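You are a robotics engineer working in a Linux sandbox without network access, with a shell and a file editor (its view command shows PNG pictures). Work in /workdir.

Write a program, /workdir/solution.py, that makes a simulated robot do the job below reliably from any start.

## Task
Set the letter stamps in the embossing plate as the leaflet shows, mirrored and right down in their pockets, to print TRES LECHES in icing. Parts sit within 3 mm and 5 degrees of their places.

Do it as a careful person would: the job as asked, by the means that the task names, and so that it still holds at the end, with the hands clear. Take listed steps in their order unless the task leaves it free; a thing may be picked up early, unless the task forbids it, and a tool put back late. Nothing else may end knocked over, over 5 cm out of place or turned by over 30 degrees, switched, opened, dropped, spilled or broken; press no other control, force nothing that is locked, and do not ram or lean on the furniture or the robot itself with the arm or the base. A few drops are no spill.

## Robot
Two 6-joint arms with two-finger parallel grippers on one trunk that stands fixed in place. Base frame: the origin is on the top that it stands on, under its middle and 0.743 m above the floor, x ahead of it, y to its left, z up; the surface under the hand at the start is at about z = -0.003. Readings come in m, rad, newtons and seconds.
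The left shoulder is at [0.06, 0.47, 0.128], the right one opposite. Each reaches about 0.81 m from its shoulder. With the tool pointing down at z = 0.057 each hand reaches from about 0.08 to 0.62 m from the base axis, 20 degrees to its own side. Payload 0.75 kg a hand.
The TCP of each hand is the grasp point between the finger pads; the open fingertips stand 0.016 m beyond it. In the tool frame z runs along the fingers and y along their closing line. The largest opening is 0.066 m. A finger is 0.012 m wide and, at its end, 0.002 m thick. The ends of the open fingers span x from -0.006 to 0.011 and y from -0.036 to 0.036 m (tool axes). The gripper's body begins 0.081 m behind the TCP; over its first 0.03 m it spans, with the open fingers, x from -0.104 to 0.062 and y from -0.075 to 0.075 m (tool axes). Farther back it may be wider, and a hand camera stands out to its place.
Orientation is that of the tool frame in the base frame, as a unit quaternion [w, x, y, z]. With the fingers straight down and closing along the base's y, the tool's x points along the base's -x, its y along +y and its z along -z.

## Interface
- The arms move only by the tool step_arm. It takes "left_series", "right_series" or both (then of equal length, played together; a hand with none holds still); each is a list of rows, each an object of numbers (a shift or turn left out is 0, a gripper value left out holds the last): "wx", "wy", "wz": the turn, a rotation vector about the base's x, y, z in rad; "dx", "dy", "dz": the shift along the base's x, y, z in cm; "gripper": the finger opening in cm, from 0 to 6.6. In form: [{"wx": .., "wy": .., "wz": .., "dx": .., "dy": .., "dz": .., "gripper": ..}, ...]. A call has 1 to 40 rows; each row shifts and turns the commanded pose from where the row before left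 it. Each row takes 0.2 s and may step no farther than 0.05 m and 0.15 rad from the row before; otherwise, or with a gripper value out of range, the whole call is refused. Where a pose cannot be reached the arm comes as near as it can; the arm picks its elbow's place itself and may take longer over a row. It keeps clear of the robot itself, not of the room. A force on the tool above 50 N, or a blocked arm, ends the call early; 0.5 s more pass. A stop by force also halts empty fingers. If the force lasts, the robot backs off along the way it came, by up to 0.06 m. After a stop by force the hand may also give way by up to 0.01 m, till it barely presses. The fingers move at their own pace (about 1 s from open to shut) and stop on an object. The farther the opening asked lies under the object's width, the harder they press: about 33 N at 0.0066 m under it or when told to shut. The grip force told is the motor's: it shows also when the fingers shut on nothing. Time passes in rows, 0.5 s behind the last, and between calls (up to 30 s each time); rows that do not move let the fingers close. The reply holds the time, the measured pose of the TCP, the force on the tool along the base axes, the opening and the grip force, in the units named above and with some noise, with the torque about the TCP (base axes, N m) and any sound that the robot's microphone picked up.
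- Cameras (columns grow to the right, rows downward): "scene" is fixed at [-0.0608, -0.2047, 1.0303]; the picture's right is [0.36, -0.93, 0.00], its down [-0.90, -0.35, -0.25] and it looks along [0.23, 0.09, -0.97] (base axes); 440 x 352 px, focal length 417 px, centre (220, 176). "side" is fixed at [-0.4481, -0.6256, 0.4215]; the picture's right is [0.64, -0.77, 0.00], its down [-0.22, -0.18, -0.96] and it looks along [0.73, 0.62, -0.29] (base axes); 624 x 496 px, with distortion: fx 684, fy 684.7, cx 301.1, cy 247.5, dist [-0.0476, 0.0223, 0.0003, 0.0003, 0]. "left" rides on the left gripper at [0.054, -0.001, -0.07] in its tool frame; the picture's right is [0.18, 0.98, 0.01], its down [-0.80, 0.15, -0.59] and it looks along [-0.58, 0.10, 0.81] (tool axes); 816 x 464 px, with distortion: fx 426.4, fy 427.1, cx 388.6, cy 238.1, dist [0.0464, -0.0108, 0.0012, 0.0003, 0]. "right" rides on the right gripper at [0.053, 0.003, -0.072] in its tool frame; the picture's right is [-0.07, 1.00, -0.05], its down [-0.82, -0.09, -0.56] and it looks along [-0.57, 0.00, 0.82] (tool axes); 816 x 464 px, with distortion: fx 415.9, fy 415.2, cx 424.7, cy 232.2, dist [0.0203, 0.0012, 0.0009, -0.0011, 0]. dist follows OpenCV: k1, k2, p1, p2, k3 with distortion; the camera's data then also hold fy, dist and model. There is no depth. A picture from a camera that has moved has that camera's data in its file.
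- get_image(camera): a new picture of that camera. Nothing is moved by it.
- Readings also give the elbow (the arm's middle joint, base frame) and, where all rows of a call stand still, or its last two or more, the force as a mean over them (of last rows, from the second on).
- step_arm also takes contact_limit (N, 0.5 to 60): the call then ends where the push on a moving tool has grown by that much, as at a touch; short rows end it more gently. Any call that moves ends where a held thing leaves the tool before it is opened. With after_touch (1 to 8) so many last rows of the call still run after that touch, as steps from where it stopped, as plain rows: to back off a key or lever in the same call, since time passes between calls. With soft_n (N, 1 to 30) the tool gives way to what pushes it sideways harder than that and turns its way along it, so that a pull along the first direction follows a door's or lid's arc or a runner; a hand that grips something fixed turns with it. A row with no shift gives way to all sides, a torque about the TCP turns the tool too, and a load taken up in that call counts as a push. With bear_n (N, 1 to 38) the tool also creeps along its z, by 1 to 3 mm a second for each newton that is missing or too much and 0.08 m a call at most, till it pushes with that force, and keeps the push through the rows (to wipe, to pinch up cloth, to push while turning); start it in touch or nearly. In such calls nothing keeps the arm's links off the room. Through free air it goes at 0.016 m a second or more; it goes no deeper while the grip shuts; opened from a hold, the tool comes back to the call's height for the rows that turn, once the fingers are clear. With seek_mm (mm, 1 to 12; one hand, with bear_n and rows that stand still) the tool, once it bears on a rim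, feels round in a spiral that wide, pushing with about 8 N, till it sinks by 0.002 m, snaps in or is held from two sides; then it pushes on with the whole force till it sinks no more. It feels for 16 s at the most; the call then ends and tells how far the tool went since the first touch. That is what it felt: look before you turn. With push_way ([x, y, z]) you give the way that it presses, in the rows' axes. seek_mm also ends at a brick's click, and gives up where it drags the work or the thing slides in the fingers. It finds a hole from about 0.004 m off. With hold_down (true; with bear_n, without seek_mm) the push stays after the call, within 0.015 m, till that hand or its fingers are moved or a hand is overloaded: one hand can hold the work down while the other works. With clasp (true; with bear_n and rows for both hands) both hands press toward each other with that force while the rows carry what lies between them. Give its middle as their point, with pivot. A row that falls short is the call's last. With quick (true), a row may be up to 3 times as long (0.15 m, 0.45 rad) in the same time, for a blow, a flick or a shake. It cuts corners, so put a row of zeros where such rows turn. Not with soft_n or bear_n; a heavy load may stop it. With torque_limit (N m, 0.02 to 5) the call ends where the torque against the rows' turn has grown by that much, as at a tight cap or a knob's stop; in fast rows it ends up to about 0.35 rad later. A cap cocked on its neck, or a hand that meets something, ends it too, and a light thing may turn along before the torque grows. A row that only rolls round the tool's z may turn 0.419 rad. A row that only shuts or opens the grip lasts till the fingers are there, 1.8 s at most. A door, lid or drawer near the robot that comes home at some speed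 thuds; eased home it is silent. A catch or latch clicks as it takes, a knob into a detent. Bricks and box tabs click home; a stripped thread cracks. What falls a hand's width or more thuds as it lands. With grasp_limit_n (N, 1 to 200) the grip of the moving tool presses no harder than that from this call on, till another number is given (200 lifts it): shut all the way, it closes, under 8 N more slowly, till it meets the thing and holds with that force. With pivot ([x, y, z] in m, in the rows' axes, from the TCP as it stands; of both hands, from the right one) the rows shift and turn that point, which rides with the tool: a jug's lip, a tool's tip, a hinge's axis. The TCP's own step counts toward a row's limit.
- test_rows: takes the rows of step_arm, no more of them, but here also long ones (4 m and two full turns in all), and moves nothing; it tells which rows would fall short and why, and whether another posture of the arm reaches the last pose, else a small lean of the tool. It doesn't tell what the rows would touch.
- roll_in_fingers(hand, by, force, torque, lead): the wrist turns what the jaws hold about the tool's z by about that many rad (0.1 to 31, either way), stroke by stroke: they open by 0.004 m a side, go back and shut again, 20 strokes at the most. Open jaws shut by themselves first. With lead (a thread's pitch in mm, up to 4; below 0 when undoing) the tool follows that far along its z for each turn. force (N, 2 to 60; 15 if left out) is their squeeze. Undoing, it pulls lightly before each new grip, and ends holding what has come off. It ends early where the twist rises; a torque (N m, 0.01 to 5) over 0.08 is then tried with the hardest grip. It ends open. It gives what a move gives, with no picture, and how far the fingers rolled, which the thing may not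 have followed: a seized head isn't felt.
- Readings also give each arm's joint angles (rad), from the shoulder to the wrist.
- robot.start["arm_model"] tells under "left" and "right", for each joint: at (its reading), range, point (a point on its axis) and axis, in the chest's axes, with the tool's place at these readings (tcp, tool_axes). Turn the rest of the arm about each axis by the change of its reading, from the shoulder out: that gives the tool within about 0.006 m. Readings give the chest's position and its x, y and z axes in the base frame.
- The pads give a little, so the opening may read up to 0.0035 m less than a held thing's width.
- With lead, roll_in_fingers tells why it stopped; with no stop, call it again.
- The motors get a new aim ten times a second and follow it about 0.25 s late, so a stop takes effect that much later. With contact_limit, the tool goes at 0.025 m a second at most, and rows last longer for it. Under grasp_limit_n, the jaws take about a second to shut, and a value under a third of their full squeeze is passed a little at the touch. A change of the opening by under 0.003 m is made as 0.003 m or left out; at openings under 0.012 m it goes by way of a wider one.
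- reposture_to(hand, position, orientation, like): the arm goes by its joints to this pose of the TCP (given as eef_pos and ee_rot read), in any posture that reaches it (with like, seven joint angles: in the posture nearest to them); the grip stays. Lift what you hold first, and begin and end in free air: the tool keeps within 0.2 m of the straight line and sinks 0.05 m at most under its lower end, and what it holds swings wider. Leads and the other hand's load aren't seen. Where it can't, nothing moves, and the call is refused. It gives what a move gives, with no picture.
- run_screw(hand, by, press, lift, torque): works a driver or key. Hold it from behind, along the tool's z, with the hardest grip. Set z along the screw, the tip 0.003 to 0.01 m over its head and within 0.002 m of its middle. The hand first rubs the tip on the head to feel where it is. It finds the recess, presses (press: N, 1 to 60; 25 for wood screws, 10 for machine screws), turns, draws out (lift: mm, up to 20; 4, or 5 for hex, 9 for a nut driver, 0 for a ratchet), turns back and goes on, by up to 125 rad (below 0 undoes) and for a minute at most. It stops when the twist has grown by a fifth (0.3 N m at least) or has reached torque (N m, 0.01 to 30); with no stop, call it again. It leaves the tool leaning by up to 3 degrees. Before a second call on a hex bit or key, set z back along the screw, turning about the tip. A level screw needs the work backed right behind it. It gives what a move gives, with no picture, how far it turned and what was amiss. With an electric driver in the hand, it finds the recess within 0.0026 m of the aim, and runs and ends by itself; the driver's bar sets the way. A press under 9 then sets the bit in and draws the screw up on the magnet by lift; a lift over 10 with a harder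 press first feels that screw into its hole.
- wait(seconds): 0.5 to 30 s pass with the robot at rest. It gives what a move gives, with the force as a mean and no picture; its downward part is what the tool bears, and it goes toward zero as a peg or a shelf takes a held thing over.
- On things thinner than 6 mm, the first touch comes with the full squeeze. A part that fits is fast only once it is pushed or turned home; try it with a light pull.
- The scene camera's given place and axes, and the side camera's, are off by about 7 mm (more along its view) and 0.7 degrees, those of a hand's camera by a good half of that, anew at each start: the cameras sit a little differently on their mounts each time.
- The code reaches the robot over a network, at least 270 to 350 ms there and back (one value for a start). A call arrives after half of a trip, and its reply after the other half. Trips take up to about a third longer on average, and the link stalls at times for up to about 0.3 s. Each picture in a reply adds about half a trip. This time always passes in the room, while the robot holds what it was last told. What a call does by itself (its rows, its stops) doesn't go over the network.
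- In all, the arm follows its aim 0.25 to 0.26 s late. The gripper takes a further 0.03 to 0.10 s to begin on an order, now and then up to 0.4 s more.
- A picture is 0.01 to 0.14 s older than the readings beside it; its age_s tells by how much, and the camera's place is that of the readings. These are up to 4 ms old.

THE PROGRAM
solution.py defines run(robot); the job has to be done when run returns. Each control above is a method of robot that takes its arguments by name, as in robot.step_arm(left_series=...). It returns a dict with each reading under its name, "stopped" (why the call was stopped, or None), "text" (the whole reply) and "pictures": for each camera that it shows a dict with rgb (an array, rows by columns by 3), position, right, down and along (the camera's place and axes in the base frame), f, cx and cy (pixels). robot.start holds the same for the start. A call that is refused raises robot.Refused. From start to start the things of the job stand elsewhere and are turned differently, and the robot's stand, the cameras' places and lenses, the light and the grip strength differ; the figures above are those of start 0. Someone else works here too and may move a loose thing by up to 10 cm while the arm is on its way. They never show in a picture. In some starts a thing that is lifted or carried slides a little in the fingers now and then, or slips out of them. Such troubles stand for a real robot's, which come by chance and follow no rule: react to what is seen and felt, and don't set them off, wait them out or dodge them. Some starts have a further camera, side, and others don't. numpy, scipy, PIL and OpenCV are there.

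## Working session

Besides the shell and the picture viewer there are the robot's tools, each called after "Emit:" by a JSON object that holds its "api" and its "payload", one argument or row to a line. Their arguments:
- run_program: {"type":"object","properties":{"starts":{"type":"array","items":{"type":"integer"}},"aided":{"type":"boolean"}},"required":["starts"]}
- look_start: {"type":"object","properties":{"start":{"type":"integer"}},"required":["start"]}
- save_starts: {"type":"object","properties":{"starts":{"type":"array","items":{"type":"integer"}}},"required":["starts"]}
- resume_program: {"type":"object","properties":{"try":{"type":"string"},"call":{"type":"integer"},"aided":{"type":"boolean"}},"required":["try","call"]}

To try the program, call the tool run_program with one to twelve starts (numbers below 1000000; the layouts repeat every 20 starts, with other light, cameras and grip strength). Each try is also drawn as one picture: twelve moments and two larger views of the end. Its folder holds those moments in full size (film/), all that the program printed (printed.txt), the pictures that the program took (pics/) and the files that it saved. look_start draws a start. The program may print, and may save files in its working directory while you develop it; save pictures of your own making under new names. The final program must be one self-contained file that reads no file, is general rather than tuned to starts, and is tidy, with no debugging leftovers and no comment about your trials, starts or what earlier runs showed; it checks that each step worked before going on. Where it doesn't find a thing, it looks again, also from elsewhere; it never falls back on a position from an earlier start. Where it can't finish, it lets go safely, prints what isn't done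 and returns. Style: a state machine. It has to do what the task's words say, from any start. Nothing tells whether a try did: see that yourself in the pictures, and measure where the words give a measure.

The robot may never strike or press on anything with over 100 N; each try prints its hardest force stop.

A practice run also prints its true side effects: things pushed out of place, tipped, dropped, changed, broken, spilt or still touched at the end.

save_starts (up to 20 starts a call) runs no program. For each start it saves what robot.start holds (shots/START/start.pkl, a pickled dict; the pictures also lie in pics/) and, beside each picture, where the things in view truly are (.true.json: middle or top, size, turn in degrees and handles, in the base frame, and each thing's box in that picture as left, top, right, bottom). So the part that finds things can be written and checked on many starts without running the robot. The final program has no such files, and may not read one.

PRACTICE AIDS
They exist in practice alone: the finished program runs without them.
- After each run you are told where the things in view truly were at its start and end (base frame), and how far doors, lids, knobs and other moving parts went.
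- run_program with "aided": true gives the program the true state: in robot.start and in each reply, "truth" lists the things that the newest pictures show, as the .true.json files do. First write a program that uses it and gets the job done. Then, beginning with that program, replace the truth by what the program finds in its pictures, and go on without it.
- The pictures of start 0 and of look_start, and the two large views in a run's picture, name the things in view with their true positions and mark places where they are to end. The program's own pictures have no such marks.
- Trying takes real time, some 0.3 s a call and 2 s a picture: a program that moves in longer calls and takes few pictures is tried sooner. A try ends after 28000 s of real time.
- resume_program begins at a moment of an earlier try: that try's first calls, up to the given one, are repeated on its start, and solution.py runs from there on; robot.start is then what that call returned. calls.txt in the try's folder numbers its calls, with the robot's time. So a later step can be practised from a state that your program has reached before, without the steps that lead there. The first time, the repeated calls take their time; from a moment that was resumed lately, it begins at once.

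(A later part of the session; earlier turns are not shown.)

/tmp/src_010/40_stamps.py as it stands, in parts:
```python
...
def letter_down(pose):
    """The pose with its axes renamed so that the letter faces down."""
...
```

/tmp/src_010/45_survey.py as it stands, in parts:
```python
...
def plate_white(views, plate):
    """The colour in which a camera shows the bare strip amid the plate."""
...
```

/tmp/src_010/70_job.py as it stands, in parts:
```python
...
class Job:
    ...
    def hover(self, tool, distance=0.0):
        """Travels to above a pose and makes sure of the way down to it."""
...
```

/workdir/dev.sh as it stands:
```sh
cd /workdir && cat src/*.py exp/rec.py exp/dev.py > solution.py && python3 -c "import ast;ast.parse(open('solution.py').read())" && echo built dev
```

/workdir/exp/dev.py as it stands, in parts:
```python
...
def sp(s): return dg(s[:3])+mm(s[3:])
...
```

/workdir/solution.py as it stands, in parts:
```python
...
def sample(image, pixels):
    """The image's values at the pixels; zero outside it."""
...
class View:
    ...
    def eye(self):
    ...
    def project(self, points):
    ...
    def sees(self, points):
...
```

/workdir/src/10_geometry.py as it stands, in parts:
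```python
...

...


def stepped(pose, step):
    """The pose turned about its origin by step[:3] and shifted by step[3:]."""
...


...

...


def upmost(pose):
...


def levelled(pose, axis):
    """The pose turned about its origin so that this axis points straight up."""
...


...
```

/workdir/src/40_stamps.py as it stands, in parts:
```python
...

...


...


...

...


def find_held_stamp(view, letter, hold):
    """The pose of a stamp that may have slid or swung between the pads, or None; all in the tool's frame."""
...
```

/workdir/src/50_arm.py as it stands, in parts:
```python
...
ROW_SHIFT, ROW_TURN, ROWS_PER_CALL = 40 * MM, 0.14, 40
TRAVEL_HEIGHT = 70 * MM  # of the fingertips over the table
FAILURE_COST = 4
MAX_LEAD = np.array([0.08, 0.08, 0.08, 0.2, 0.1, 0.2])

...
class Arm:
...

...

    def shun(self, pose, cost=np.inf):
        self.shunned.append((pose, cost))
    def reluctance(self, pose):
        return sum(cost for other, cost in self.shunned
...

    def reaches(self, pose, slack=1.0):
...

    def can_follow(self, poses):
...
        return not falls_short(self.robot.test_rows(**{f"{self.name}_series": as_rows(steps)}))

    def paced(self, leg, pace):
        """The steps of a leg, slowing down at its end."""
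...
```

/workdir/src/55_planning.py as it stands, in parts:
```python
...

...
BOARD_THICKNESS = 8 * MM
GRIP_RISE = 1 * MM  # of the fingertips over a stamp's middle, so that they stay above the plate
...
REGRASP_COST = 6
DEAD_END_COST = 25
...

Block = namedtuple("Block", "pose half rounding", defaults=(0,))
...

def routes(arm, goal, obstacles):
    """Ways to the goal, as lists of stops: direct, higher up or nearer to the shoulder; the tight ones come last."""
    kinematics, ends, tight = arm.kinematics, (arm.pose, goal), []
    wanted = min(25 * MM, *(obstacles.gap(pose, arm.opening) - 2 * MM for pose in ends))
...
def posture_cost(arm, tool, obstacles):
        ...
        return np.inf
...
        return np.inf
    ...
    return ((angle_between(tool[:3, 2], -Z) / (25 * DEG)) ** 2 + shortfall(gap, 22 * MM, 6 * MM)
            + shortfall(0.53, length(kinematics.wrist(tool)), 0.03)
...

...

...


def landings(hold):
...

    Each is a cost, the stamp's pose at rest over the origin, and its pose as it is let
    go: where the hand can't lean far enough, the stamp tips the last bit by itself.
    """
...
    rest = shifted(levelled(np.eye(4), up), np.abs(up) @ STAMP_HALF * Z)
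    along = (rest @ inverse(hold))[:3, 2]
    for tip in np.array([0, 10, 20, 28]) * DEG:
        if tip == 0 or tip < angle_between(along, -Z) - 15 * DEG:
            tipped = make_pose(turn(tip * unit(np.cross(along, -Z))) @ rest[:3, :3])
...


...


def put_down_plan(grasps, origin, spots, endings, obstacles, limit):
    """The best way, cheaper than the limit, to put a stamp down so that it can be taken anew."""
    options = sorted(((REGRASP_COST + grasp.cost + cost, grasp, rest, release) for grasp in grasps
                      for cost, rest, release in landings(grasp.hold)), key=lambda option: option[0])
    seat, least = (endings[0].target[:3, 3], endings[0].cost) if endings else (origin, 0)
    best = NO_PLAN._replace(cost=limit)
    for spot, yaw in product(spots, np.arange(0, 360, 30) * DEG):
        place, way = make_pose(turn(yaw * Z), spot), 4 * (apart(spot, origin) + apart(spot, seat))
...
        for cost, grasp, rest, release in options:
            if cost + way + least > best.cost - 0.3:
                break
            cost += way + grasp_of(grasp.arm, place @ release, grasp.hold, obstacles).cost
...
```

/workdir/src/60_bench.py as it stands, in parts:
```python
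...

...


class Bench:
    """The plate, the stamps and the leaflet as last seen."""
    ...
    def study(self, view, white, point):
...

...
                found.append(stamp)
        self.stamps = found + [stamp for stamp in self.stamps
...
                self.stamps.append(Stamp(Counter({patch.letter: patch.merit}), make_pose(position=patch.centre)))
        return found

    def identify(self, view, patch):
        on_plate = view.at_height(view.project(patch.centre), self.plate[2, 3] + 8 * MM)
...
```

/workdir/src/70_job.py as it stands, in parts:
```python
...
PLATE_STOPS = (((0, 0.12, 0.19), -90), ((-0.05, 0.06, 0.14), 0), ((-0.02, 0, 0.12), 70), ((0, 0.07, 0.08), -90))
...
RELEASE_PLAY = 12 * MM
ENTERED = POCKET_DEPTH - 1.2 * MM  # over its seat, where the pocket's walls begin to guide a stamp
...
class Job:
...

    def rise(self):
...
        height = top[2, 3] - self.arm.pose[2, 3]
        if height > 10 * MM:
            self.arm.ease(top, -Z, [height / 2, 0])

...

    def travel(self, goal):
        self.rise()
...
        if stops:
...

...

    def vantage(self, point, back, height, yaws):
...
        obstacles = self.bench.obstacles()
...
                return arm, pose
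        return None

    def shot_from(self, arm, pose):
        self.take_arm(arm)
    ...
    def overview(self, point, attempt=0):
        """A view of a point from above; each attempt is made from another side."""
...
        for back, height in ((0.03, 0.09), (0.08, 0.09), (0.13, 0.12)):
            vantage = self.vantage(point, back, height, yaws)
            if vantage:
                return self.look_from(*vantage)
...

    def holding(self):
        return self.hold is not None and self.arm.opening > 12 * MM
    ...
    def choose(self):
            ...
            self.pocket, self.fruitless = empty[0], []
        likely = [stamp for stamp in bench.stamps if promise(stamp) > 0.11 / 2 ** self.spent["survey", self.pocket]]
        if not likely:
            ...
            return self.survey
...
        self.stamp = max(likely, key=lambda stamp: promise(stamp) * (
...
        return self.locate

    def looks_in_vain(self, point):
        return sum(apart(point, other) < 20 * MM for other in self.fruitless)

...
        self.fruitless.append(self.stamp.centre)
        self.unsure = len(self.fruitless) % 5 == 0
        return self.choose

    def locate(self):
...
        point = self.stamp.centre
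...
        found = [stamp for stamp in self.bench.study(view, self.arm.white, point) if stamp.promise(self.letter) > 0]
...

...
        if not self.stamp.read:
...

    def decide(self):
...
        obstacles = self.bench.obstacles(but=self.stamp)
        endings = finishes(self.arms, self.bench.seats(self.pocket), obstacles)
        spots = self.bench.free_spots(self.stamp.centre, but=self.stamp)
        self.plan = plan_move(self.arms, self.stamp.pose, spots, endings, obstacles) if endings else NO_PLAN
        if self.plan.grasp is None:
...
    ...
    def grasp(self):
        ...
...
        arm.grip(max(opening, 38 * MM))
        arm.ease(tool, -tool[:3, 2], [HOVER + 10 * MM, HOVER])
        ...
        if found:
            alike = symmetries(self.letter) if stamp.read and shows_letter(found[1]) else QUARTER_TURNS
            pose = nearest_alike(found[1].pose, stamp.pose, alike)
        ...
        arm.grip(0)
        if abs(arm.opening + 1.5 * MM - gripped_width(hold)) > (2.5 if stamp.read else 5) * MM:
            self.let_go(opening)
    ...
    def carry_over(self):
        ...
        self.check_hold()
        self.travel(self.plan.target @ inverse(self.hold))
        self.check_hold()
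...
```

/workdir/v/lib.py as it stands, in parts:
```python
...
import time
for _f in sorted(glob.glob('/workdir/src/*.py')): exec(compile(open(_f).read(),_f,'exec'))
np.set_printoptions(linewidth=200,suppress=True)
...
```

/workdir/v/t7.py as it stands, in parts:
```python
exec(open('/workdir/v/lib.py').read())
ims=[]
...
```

View /workdir/v/m.png

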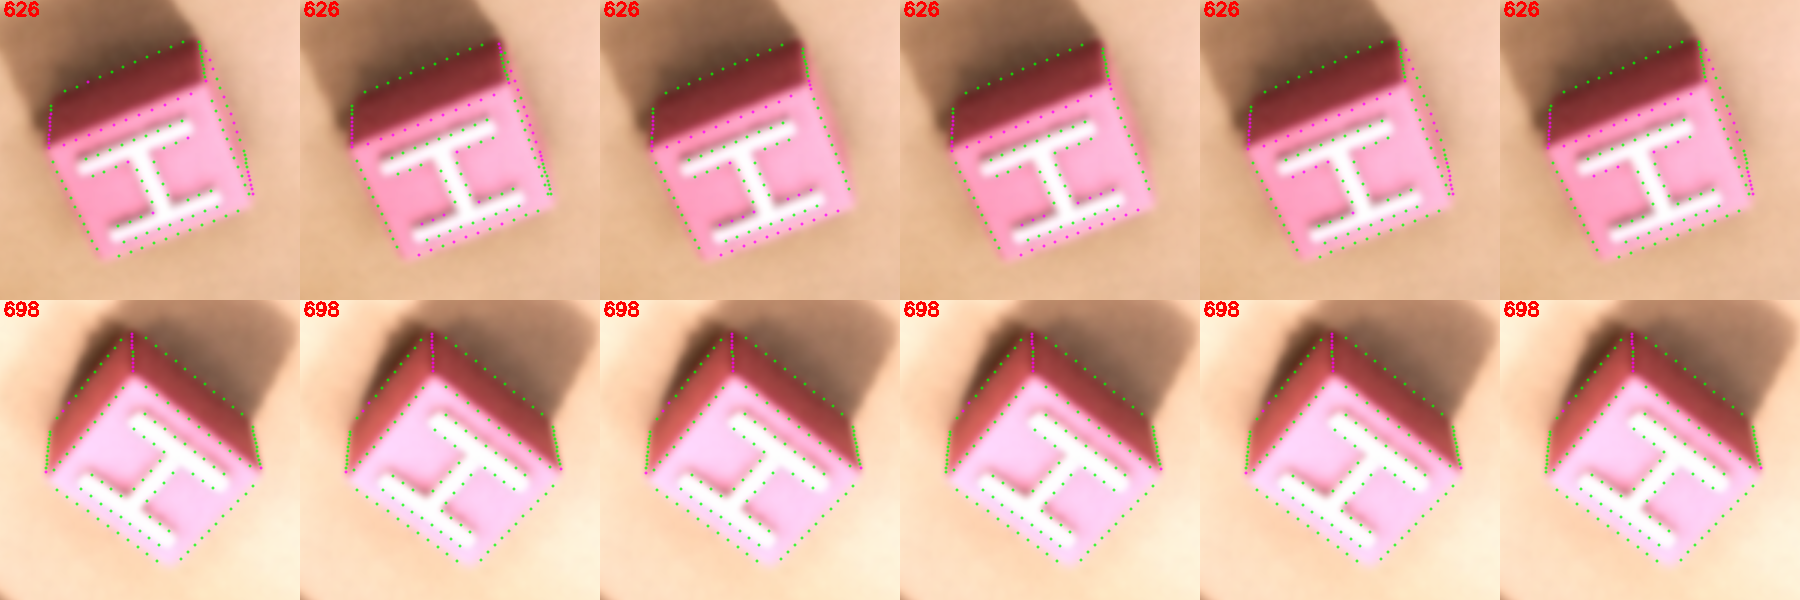

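```bash
cd /workdir && cat v/ed.py && cp -r src /tmp/src_010 && cat > /tmp/e1.py <<'E'
exec(open('/workdir/v/ed.py').read())
import os;os.chdir('/workdir')
def rep(f,a,b,n=1):
    p='/workdir/src/'+f;s=open(p).read();assert s.count(a)>=1 and (n==0 or s.count(a)==n),(f,a,s.count(a));open(p,'w').write(s.replace(a,b))
def cut(f,a,b,new):
    p='/workdir/src/'+f;s=open(p).read();i=s.index(a);j=s.index(b,i) if b else len(s);open(p,'w').write(s[:i]+new+s[j:])
E
cat > v/ed2.py <<'E'
def rep(f,a,b,n=1):
    p='/workdir/src/'+f;s=open(p).read();assert s.count(a)>=1 and (n==0 or s.count(a)==n),(f,a,s.count(a));open(p,'w').write(s.replace(a,b))
def cut(f,a,b,new):
    p='/workdir/src/'+f;s=open(p).read();i=s.index(a);j=s.index(b,i) if b else len(s);open(p,'w').write(s[:i]+new+s[j:])
E
cat > /tmp/e1.py <<'E'
exec(open('/workdir/v/ed2.py').read())
# stamps
cut('40_stamps.py','def letter_down(pose):','def find_held_stamp','''def face_marks(view, pose):
    """The outward direction of each face that the picture shows, with 1 if it bears a mark and -1 if it is blank."""
    square, marks = ground_grid([-6.5 * MM] * 2, [7 * MM] * 2, MM, 0)[..., :2], []
    for face, direction in zip(face_directions(np.eye(4)), face_directions(pose)):
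        points = carry(pose, face * STAMP_HALF + square @ np.eye(3)[face == 0])
        if angle_between(view.eye - points.mean((0, 1)), direction) < 73 * DEG and view.sees(points).all():
            shade = np.log(sample(view.image, view.project(points)) + 25)
            marks.append((direction, np.sign(length(shade - cv2.GaussianBlur(shade, (0, 0), 2)).mean() - 0.075)))
    return marks


def with_letter_guessed(pose, marks):
    """The pose with its axes renamed so that the letter is on a marked face, or else on one that wasn't seen."""
    def likelihood(renamed):
        seen = sum(mark for direction, mark in marks if direction @ renamed[:3, 2] > 0.8)
        return seen + np.abs(np.diag(renamed[:3, :3].T @ pose[:3, :3])) @ [0, 0.3, 0.05] + 0.1 * renamed[2, 2]

    return max((pose @ make_pose(rotation) for rotation in QUARTER_TURNS), key=likelihood)


''')
cut('10_geometry.py','def upmost(pose):','def levelled','''def face_directions(pose):
    """A pose's axes and their opposites."""
    return np.vstack([pose[:3, :3].T, -pose[:3, :3].T])


def upmost(pose):
    return max(face_directions(pose), key=lambda direction: direction[2])


''')
# arm
rep('50_arm.py','''        return sum(cost for other, cost in self.shunned if close(pose, other, 25 * MM, 15 * DEG))
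''','''        return sum(cost for other, cost in self.shunned
                   if close(pose, other, 25 * MM, (15 if cost < np.inf else 7) * DEG))
''')
cut('50_arm.py','    def can_follow','    def paced','''    def can_follow(self, poses):
        """Asks the robot, which gives its own base a wide berth, about a way that runs a little nearer to it."""
        legs = self.legs([shifted(pose, -8 * MM * unit(self.outward(pose[:3, 3]))) for pose in poses])
        shares = np.linspace(0, 1, min(ROWS_PER_CALL // len(legs), 12) + 1)
        steps = np.vstack([steps_along(self.kinematics.path(*leg, shares)) for leg in legs])
        return not falls_short(self.robot.test_rows(**{f"{self.name}_series": as_rows(steps)}))

''')
rep('50_arm.py','''    def shun(self''','''    def raised(self, pose, table):
        """The pose taken up to travel height, which is greater beside the arm's own base."""
        height = TRAVEL_HEIGHT + np.interp(length(self.outward(pose[:3, 3])), (0.17, 0.23), (65 * MM, 0))
        return shifted(pose, max(table + height - carry(pose, FINGERTIPS)[2], 0) * Z)

    def shun(self''')
rep('50_arm.py','FAILURE_COST = 4\n','TRAVEL_HEIGHT = 70 * MM  # of the fingertips over the table\nFAILURE_COST = 4\n')
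# planning
f='55_planning.py'
rep(f,'TRAVEL_HEIGHT = 70 * MM  # of the fingertips over the table\n','')
rep(f,'DEAD_END_COST = 25\n','DEAD_END_COST = 25\nSIDEWAYS_COST = 35\n')
cut(f,'\n    def raised(self, tool):','\n\ndef routes','')
rep(f,'''    approach = obstacles.raised(shifted(tool, -HOVER * tool[:3, 2]))
    if not (arm.reaches(approach, 0.4) and arm.reaches(obstacles.raised(tool), 0.4)):''','''    approach = arm.raised(backed(tool, HOVER), obstacles.table)
    if not (arm.reaches(approach, 0.4) and arm.reaches(arm.raised(tool, obstacles.table), 0.4)):''')
rep(f,'''            + shortfall(0.53, length(kinematics.wrist(tool)), 0.03) + arm.reluctance(tool))''','''            + shortfall(0.53, length(kinematics.wrist(tool)), 0.03)
            + shortfall(length(arm.outward(tool[:3, 3])), 0.23, 0.02) + arm.reluctance(tool))''')
rep('10_geometry.py','def stepped(pose','''def backed(pose, distance):
    return shifted(pose, -distance * pose[:3, 2])


def stepped(pose''')
cut(f,'def landings(hold):',None,'''def rights(hold):
    """Whether a stamp that is held so can be put down letter up."""
    return hold[2, 2] < -0.45


def landings(hold):
    """How a held stamp can be put down, letter up or else on a side.

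    Each is a cost, the stamp's pose at rest over the origin, and its pose as it is let
    go: where the hand can't lean far enough, the stamp tips the last bit by itself.
    """
    up = Z if rights(hold) else min((X, -X, Y, -Y), key=lambda axis: (hold[:3, :3] @ axis)[2])
    rest = shifted(levelled(np.eye(4), up), np.abs(up) @ STAMP_HALF * Z)
    along = (rest @ inverse(hold))[:3, 2]
    for tip in np.array([0, 10, 20, 28]) * DEG:
        if tip == 0 or tip < angle_between(along, -Z) - 15 * DEG:
            tipped = make_pose(turn(tip * unit(np.cross(along, -Z))) @ rest[:3, :3])
            release = shifted(tipped, -carry(tipped, STAMP_CORNERS)[:, 2].min() * Z)
            yield (tip / (18 * DEG)) ** 2 + SIDEWAYS_COST * (not rights(hold)), rest, release


def onward_cost(arm, stamp, endings, obstacles, limit):
    """How awkward the next move of a stamp is that has been put down: to its seat, or to get its letter up."""
    if stamp[2, 2] > 0.9:
        return direct_plan(stamp, endings, obstacles, limit).cost
    return min(grasp_of(arm, stamp, hold, obstacles).cost for hold in holds(stamp) if rights(hold))


def put_down_plan(grasps, origin, spots, endings, obstacles, limit):
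    """The best way, cheaper than the limit, to put a stamp down so that it can be taken anew."""
    options = sorted(((REGRASP_COST + grasp.cost + cost, grasp, rest, release) for grasp in grasps
                      for cost, rest, release in landings(grasp.hold)), key=lambda option: option[0])
    seat, least = (endings[0].target[:3, 3], endings[0].cost) if endings else (origin, 0)
    best = NO_PLAN._replace(cost=limit)
    for spot, yaw in product(spots, np.arange(0, 360, 30) * DEG):
        place, way = make_pose(turn(yaw * Z), spot), 4 * (apart(spot, origin) + apart(spot, seat))
        onward = {}  # by the face that is up
        for cost, grasp, rest, release in options:
            if cost + way + least > best.cost - 0.3:
                break
            cost += way + grasp_of(grasp.arm, place @ release, grasp.hold, obstacles).cost
            if cost + least >= best.cost:
                continue
            face = tuple(rest[2, :3].round())
            if face not in onward:
                onward[face] = onward_cost(grasp.arm, place @ rest, endings, obstacles, best.cost - options[0][0] - way)
            cost += np.clip(onward[face], least, least + DEAD_END_COST)
            if cost < best.cost:
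                best = Plan(cost, grasp, place @ release, False)
    return best if best.grasp else NO_PLAN


def plan_move(arms, stamp, spots, endings, obstacles):
    """The next move of a stamp: to its seat, or to a spot where it gets a better side up, grip or hand."""
    direct = direct_plan(stamp, endings, obstacles, np.inf) if letter_up(stamp) else NO_PLAN
    grasps = [grasp_of(arm, stamp, hold, obstacles) for arm in arms for hold in holds(stamp)]
    usable = [grasp for grasp in grasps if grasp.cost < np.inf]
    indirect = put_down_plan(usable, stamp[:3, 3], spots, endings, obstacles, direct.cost)
    return min(direct, indirect, key=lambda plan: plan.cost)


''')
rep('40_stamps.py','def face_marks','''def letter_up(pose):
    return upmost(pose) @ pose[:3, 2] > 0.5


def face_marks''')
# bench
cut('60_bench.py','''        self.stamps = [stamp for stamp in self.stamps if not in_sight''','    def identify','''        patches, found = self.patches(view, white), []
        fitted = filter(None, (self.identify(view, patch) for patch in patches if in_sight(patch.centre)))
        for stamp in sorted(fitted, key=lambda stamp: not stamp.read):
            if away_from(found, stamp.centre, (14 if stamp.read else 18) * MM):
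                found.append(stamp)
        self.stamps = found + [stamp for stamp in self.stamps
                               if not in_sight(stamp.centre) and away_from(found, stamp.centre, 14 * MM)]
        for patch in patches:
            if patch.merit > 0.35 and away_from(self.stamps, patch.centre, 25 * MM):
                self.stamps.append(Stamp(Counter({patch.letter: patch.merit}), make_pose(position=patch.centre)))
        return found

''')
rep('60_bench.py','class Bench:','''def away_from(stamps, point, distance):
    return all(apart(stamp.centre, point) > distance for stamp in stamps)


class Bench:''')
# job
f='70_job.py'
cut(f,'    def rise(self):','    def shot_from','''    def rise(self):
        top = self.arm.raised(self.arm.pose, self.bench.table)
        height = top[2, 3] - self.arm.pose[2, 3]
        if height > 10 * MM:
            self.arm.ease(top, -Z, [height / 2, 0])

    def way_to(self, arm, goal):
        """The stops of a clear way to above a pose, or None."""
        ways = routes(arm, arm.raised(goal, self.bench.table), self.bench.obstacles())
        return next(filter(arm.can_follow, ways), None)

    def travel(self, goal):
        self.rise()
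        stops = self.way_to(self.arm, goal)
        if stops:
            self.arm.move(stops)
        if not (stops and close(self.arm.pose, stops[-1], 45 * MM, 15 * DEG)):
            self.arm.shun(self.arm.raised(goal, self.bench.table))
            raise Setback(f"the {self.arm.name} arm has no way to where it is needed")

    def nearest_arms(self, point):
        return sorted(self.arms, key=lambda arm: length(arm.outward(point)) - 0.06 * (arm is self.arm))

    def vantage(self, point, back, height, yaws):
        """An arm and a clear pose from which it sees the point, with its camera facing along one of the yaws."""
        obstacles = self.bench.obstacles()
        for arm, facing in product(self.nearest_arms(point), map(pointing_down, yaws)):
            pose = arm.raised(make_pose(facing, point + back * facing[:, 0] + height * Z), obstacles.table)
            if arm.reaches(pose, 0.5) and not arm.reluctance(pose) and obstacles.gap(pose, FULL_OPENING) > 15 * MM:
                return arm, pose
        return None

''')
rep(f,'''        for back, height in ((0.03, 0.09), (0.08, 0.09), (0.13, 0.12)):
            vantage = self.vantage(point, back, height, np.roll(OVERVIEW_YAWS, -attempt))
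''','''        yaws = heading(self.nearest_arms(point)[0].outward(point)) + np.roll(OVERVIEW_YAWS, -attempt)
        for back, height in ((0.03, 0.09), (0.08, 0.09), (0.13, 0.12)):
            vantage = self.vantage(point, back, height, yaws)
''')
rep(f,'OVERVIEW_YAWS = (0, 60, -60, 100, -100, 30, -30, 140, -140)\n','OVERVIEW_YAWS = np.array([0, 60, -60, 100, -100, 30, -30, 140, -140]) * DEG\nSIDE_VIEW_YAWS = np.array([20, -20, 0, 45, -45]) * DEG\n')
cut(f,'    def pick_out','    def holding','')
rep(f,'0.15 / 2 **','0.11 / 2 **')
cut(f,'        nearer = min(self.arms','    def looks_in_vain','''        arm = self.nearest_arms(bench.seat(self.pocket)[:3, 3])[0]
        self.stamp = max(likely, key=lambda stamp: promise(stamp) * (
            1 + (stamp is self.stamp) + 2 * bench.over_plate(stamp.centre) - 0.4 * length(arm.outward(stamp.centre))))
        return self.locate

''')
cut(f,'    def locate(self):','        arm.grip(max(opening, 38 * MM))','''    def pass_over(self, trouble):
        """Notes a look in vain; after several, the whole table is looked over again."""
        self.trouble = trouble
        self.fruitless.append(self.stamp.centre)
        self.unsure = len(self.fruitless) % 5 == 0
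        return self.choose

    def locate(self):
        """Looks at the stamp closely."""
        point = self.stamp.centre
        view = self.overview(point, self.looks_in_vain(point))
        found = [stamp for stamp in self.bench.study(view, self.arm.white, point) if stamp.promise(self.letter) > 0]
        if not found:
            return self.pass_over(f"stamp {self.letter} was not where it had been seen")
        self.stamp = min(found, key=lambda stamp: apart(stamp.centre, point) - 20 * MM * stamp.read)
        return self.decide if self.stamp.read else self.examine

    def examine(self):
        """Looks for the stamp's letter on each of its sides in turn."""
        centre, marks = self.stamp.centre, []
        for side in face_directions(self.stamp.pose):
            vantage = abs(side[2]) < 0.7 and self.vantage(centre, 0.09, 0.07, heading(-side) + SIDE_VIEW_YAWS)
            if vantage and not self.stamp.read:
                view = self.look_from(*vantage)
                for stamp in self.bench.study(view, self.arm.white, centre):
                    if apart(stamp.centre, centre) < 12 * MM and not self.stamp.read:
                        self.stamp, marks = stamp, marks + face_marks(view, stamp.pose)
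        if not self.stamp.read:
            self.stamp.pose = with_letter_guessed(self.stamp.pose, marks)
            if not marks or letter_up(self.stamp.pose):
                return self.pass_over(f"the letter of stamp {self.letter} could not be read")
        return self.decide if self.stamp.promise(self.letter) > 0 else self.choose

    def decide(self):
        """Plans the stamp's next move, and makes sure that the hand can get to it."""
        obstacles = self.bench.obstacles(but=self.stamp)
        endings = finishes(self.arms, self.bench.seats(self.pocket), obstacles)
        spots = self.bench.free_spots(self.stamp.centre, but=self.stamp)
        self.plan = plan_move(self.arms, self.stamp.pose, spots, endings, obstacles) if endings else NO_PLAN
        if self.plan.grasp is None:
            return self.pass_over(f"no hand can take stamp {self.letter} to its pocket")
        arm, tool = self.plan.grasp.arm, self.stamp.pose @ inverse(self.plan.grasp.hold)
        stops = self.way_to(arm, backed(tool, APPROACH))
        down_and_up = [backed(tool, HOVER), shifted(tool, -4 * MM * Z), arm.raised(tool, obstacles.table)]
        if not (stops and arm.can_follow(stops + down_and_up)):
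            arm.shun(tool)
            return self.decide
        return self.grasp if self.may_spend("plan") else self.give_up

    def grasp(self):
        """Measures the stamp once more from just above it, takes it and lifts it."""
        stamp, (_, arm, hold, opening) = self.stamp, self.plan.grasp
        tool = stamp.pose @ inverse(hold)
        self.take_arm(arm)
        self.travel(backed(tool, APPROACH))
''')
rep(f,'symmetries(self.letter) if shows_letter(found[1]) else','symmetries(self.letter) if stamp.read and shows_letter(found[1]) else')
rep(f,'gripped_width(hold)) > 2.5 * MM:','gripped_width(hold)) > (2.5 if stamp.read else 5) * MM:')
rep(f,'self.hover(self.plan.target','self.travel(self.plan.target')
rep('55_planning.py','HOVER = 35 * MM\n','APPROACH, HOVER = 60 * MM, 35 * MM  # short of a grasp: where the hand arrives, and where it takes its last look\n')
E
python3 /tmp/e1.py && sed -i "s/choose locate decide/choose locate examine decide/; s/if name=='locate' and/if name in('locate','examine') and/" exp/dev.py && sh dev.sh && python3 -c "import ast;ast.parse(open('solution.py').read())" && grep -n "raised\|pick_out\|letter_down\|hover(" src/*.py; cat v/sum.py
```

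```text
def sub(f,a,b):
    f='/workdir/'+f;s=open(f).read();assert s.count(a)==1,(f,a,s.count(a));open(f,'w').write(s.replace(a,b))
def between(f,a,b,new):
    f='/workdir/'+f;s=open(f).read();i=s.index(a);j=s.index(b,i+1) if b else len(s);open(f,'w').write(s[:i]+new+s[j:])
built dev
src/50_arm.py:69:    def raised(self, pose, table):
src/55_planning.py:91:    approach = arm.raised(backed(tool, HOVER), obstacles.table)
src/55_planning.py:92:    if not (arm.reaches(approach, 0.4) and arm.reaches(arm.raised(tool, obstacles.table), 0.4)):
src/70_job.py:56:        top = self.arm.raised(self.arm.pose, self.bench.table)
src/70_job.py:63:        ways = routes(arm, arm.raised(goal, self.bench.table), self.bench.obstacles())
src/70_job.py:72:            self.arm.shun(self.arm.raised(goal, self.bench.table))
src/70_job.py:82:            pose = arm.raised(make_pose(facing, point + back * facing[:, 0] + height * Z), obstacles.table)
src/70_job.py:283:        down_and_up = [backed(tool, HOVER), shifted(tool, -4 * MM * Z), arm.raised(tool, obstacles.table)]
import sys,glob,re
from collections import Counter
for d in sorted(glob.glob(f'/workdir/runs/{int(sys.argv[1]):03d}_*')):
    T=open(d+'/trace.txt').read().split('\n')
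    ins=[l.split()[2]+('!' if 'try_again' in l else '') for l in T if '] insert' in l and 'SETBACK' not in l]
    sb=Counter(re.sub(r'^\[\S+\] ','',l)[:70] for l in T if 'SETBACK' in l)
    first={}
    for l in T:
        if 'SETBACK' in l: first.setdefault(re.sub(r'^\[\S+\] ','',l)[:70],l.split()[0])
    print(d.split('start')[-1],'ins',' '.join(ins),'| putdowns',sum('] put_down' in l for l in T),'aim-again',sum('] aim' in l and 'try_again' in l for l in T),'notseated',[l.split()[1]+l.split()[3] for l in T if ' False ' in l and 'seat' in l],'lost',[l.split()[0] for l in T if '] locate' in l and '-> choose' in l],'surveys',sum('] survey' in l for l in T),'text',sum('TEXT' in l or 'SHORT' in l for l in T),'test',sum('TEST' in l for l in T),[(first[k],k,n) for k,n in sb.items()])
```

```bash
cd /workdir && cat > /tmp/e2.py <<'E'
exec(open('/workdir/v/ed2.py').read())
cut('70_job.py','''        if not self.stamp.read:
            self.stamp.pose = with''','    def decide','''        if not self.stamp.read:
            self.stamp.pose = with_letter_guessed(self.stamp.pose, marks)
        hidden = marks and not letter_up(self.stamp.pose)
        if (self.stamp.read or hidden) and self.stamp.promise(self.letter) > 0:
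            return self.decide
        return self.pass_over(f"what had been taken for stamp {self.letter} did not show that letter")

''')
E
python3 /tmp/e2.py; cat > v/t12.py <<'E'
exec(open('/workdir/v/lib.py').read())
j,V=replay_survey('10_40');b=j.bench
for arm,vs in zip(j.arms,V): arm.white=plate_white(vs,b.plate)
views=[(v,a.white) for a,vs in zip(j.arms,V) for v in vs]
b.place_leaflet(j.scene,[v for v,_ in views]);b.take_stock(views)
L=load('10_40');marks=[]
def desc(p): return f'{np.round(p[:3,3]*1000)} z {np.round(p[:3,2],2)} y {np.round(p[:3,1],2)}'
for i in (827,831,835):
    v=logview(L,i);s=b.study(v,v.k['white'],np.array([.312,-.32,.01]))[0];marks+=face_marks(v,s.pose)
    print(i,[(np.round(d,1).tolist(),m) for d,m in marks],desc(with_letter_guessed(s.pose,marks)))
s.pose=with_letter_guessed(s.pose,marks)
ob=b.obstacles(but=s);en=finishes(j.arms,b.seats(8),ob);sp=b.free_spots(s.centre,but=s);print(np.round(sp[:,:2]*1000).tolist())
P0=s.pose
for name,P in [('true',P0)]+[(f'yaw{k}',stepped(P0,np.r_[0,0,k*DEG,0,0,0])) for k in(90,180,270)]+[('down',make_pose(turn(np.pi*X),P0[:3,3]))]:
    print(name,desc(P))
    for n in range(5):
        t=time.time();p=plan_move(j.arms,P,sp,en,ob)
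        if not p.grasp: print('  none');break
        print('  ',p.grasp.arm.name,round(p.cost,1),round(p.grasp.cost,1),'pitch',round(angle_between(p.grasp.hold[:3,2],-Z)/DEG),p.final,desc(p.target),f'{time.time()-t:.0f}s')
        if p.final: break
        P=levelled(p.target,upmost(p.target))
E
OMP_NUM_THREADS=1 python3 v/t12.py
```

```text
827 [([-0.2, -1.0, 0.0], np.float32(-1.0)), ([-0.0, 0.0, 1.0], np.float32(-1.0)), ([-1.0, 0.2, -0.0], np.float32(-1.0))] [ 313. -321.    7.] z [ 0.98 -0.19  0.  ] y [-0.  0.  1.]
831 [([-0.2, -1.0, 0.0], np.float32(-1.0)), ([-0.0, 0.0, 1.0], np.float32(-1.0)), ([-1.0, 0.2, -0.0], np.float32(-1.0)), ([0.0, 0.0, 1.0], np.float32(-1.0)), ([1.0, -0.2, -0.0], np.float32(1.0)), ([-0.2, -1.0, 0.0], np.float32(-1.0))] [ 313. -319.    8.] z [ 0.98 -0.19 -0.  ] y [-0. -0. -1.]
835 [([-0.2, -1.0, 0.0], np.float32(-1.0)), ([-0.0, 0.0, 1.0], np.float32(-1.0)), ([-1.0, 0.2, -0.0], np.float32(-1.0)), ([0.0, 0.0, 1.0], np.float32(-1.0)), ([1.0, -0.2, -0.0], np.float32(1.0)), ([-0.2, -1.0, 0.0], np.float32(-1.0)), ([0.2, 1.0, -0.0], np.float32(-1.0)), ([-0.0, 0.0, 1.0], np.float32(-1.0)), ([-1.0, 0.2, -0.0], np.float32(-1.0))] [ 313. -321.    9.] z [ 0.98 -0.19  0.  ] y [-0.  0.  1.]
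[[300.0, -100.0], [320.0, -70.0], [330.0, -30.0], [330.0, 0.0], [130.0, -80.0], [370.0, -330.0], [330.0, 30.0], [120.0, -50.0], [120.0, -20.0], [320.0, 60.0], [120.0, 20.0], [110.0, 0.0], [320.0, -390.0], [240.0, -380.0], [90.0, -30.0], [120.0, 50.0], [90.0, 0.0], [340.0, 90.0], [450.0, -310.0], [320.0, 120.0], [50.0, -200.0], [90.0, 70.0], [30.0, -150.0], [90.0, 110.0], [50.0, -310.0], [20.0, -250.0], [450.0, -410.0], [80.0, 160.0], [360.0, 200.0], [20.0, 160.0], [40.0, 210.0], [370.0, 260.0], [80.0, 250.0], [430.0, 250.0], [490.0, 260.0], [20.0, 270.0], [450.0, 320.0], [390.0, 370.0], [280.0, 410.0], [200.0, 440.0], [490.0, 390.0]]
true [ 313. -321.    9.] z [ 0.98 -0.19  0.  ] y [-0.  0.  1.]
   right 44.1 0.0 pitch 90 False [ 300. -100.    8.] z [-0.5   0.87  0.  ] y [ 0. -0.  1.] 3s
   left 12.4 1.4 pitch 60 False [320.  60.   9.] z [ 0.   -0.34  0.94] y [0.   0.94 0.34] 4s
   left 0.0 0.0 pitch 0 True [191.  72.  17.] z [0. 0. 1.] y [1.   0.05 0.  ] 0s
yaw90 [ 313. -321.    9.] z [0.19 0.98 0.  ] y [-0. -0.  1.]
   right 44.1 0.0 pitch 90 False [ 300. -100.    8.] z [-0.5   0.87  0.  ] y [ 0. -0.  1.] 3s
   left 12.4 1.4 pitch 60 False [320.  60.   9.] z [ 0.   -0.34  0.94] y [0.   0.94 0.34] 4s
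   left 0.0 0.0 pitch 0 True [191.  72.  17.] z [0. 0. 1.] y [1.   0.05 0.  ] 0s
yaw180 [ 313. -321.    9.] z [-0.98  0.19  0.  ] y [ 0. -0.  1.]
   right 13.2 2.5 pitch 50 False [120. -50.   9.] z [-0.3   0.17  0.94] y [ 0.81 -0.47  0.34] 4s
   left 0.1 0.1 pitch 0 True [191.  72.  17.] z [0. 0. 1.] y [1.   0.05 0.  ] 0s
yaw270 [ 313. -321.    9.] z [-0.19 -0.98  0.  ] y [0. 0. 1.]
   right 13.2 2.5 pitch 50 False [120. -50.   9.] z [-0.3   0.17  0.94] y [ 0.81 -0.47  0.34] 4s
   left 0.1 0.1 pitch 0 True [191.  72.  17.] z [0. 0. 1.] y [1.   0.05 0.  ] 0s
down [ 313. -321.    9.] z [ 0. -0. -1.] y [ 0. -1.  0.]
   right 49.5 1.4 pitch 150 False [130. -80.   8.] z [ 0.47  0.81 -0.34] y [-0.87  0.5   0.  ] 20s
   right 12.2 1.4 pitch 60 False [120. -50.   8.] z [-0.3   0.17  0.94] y [-0.5  -0.87 -0.  ] 4s
   left 0.0 0.0 pitch 0 True [191.  72.  17.] z [0. 0. 1.] y [1.   0.05 0.  ] 0s
```

```bash
cd /workdir && sh dev.sh
```

```text
built dev
```

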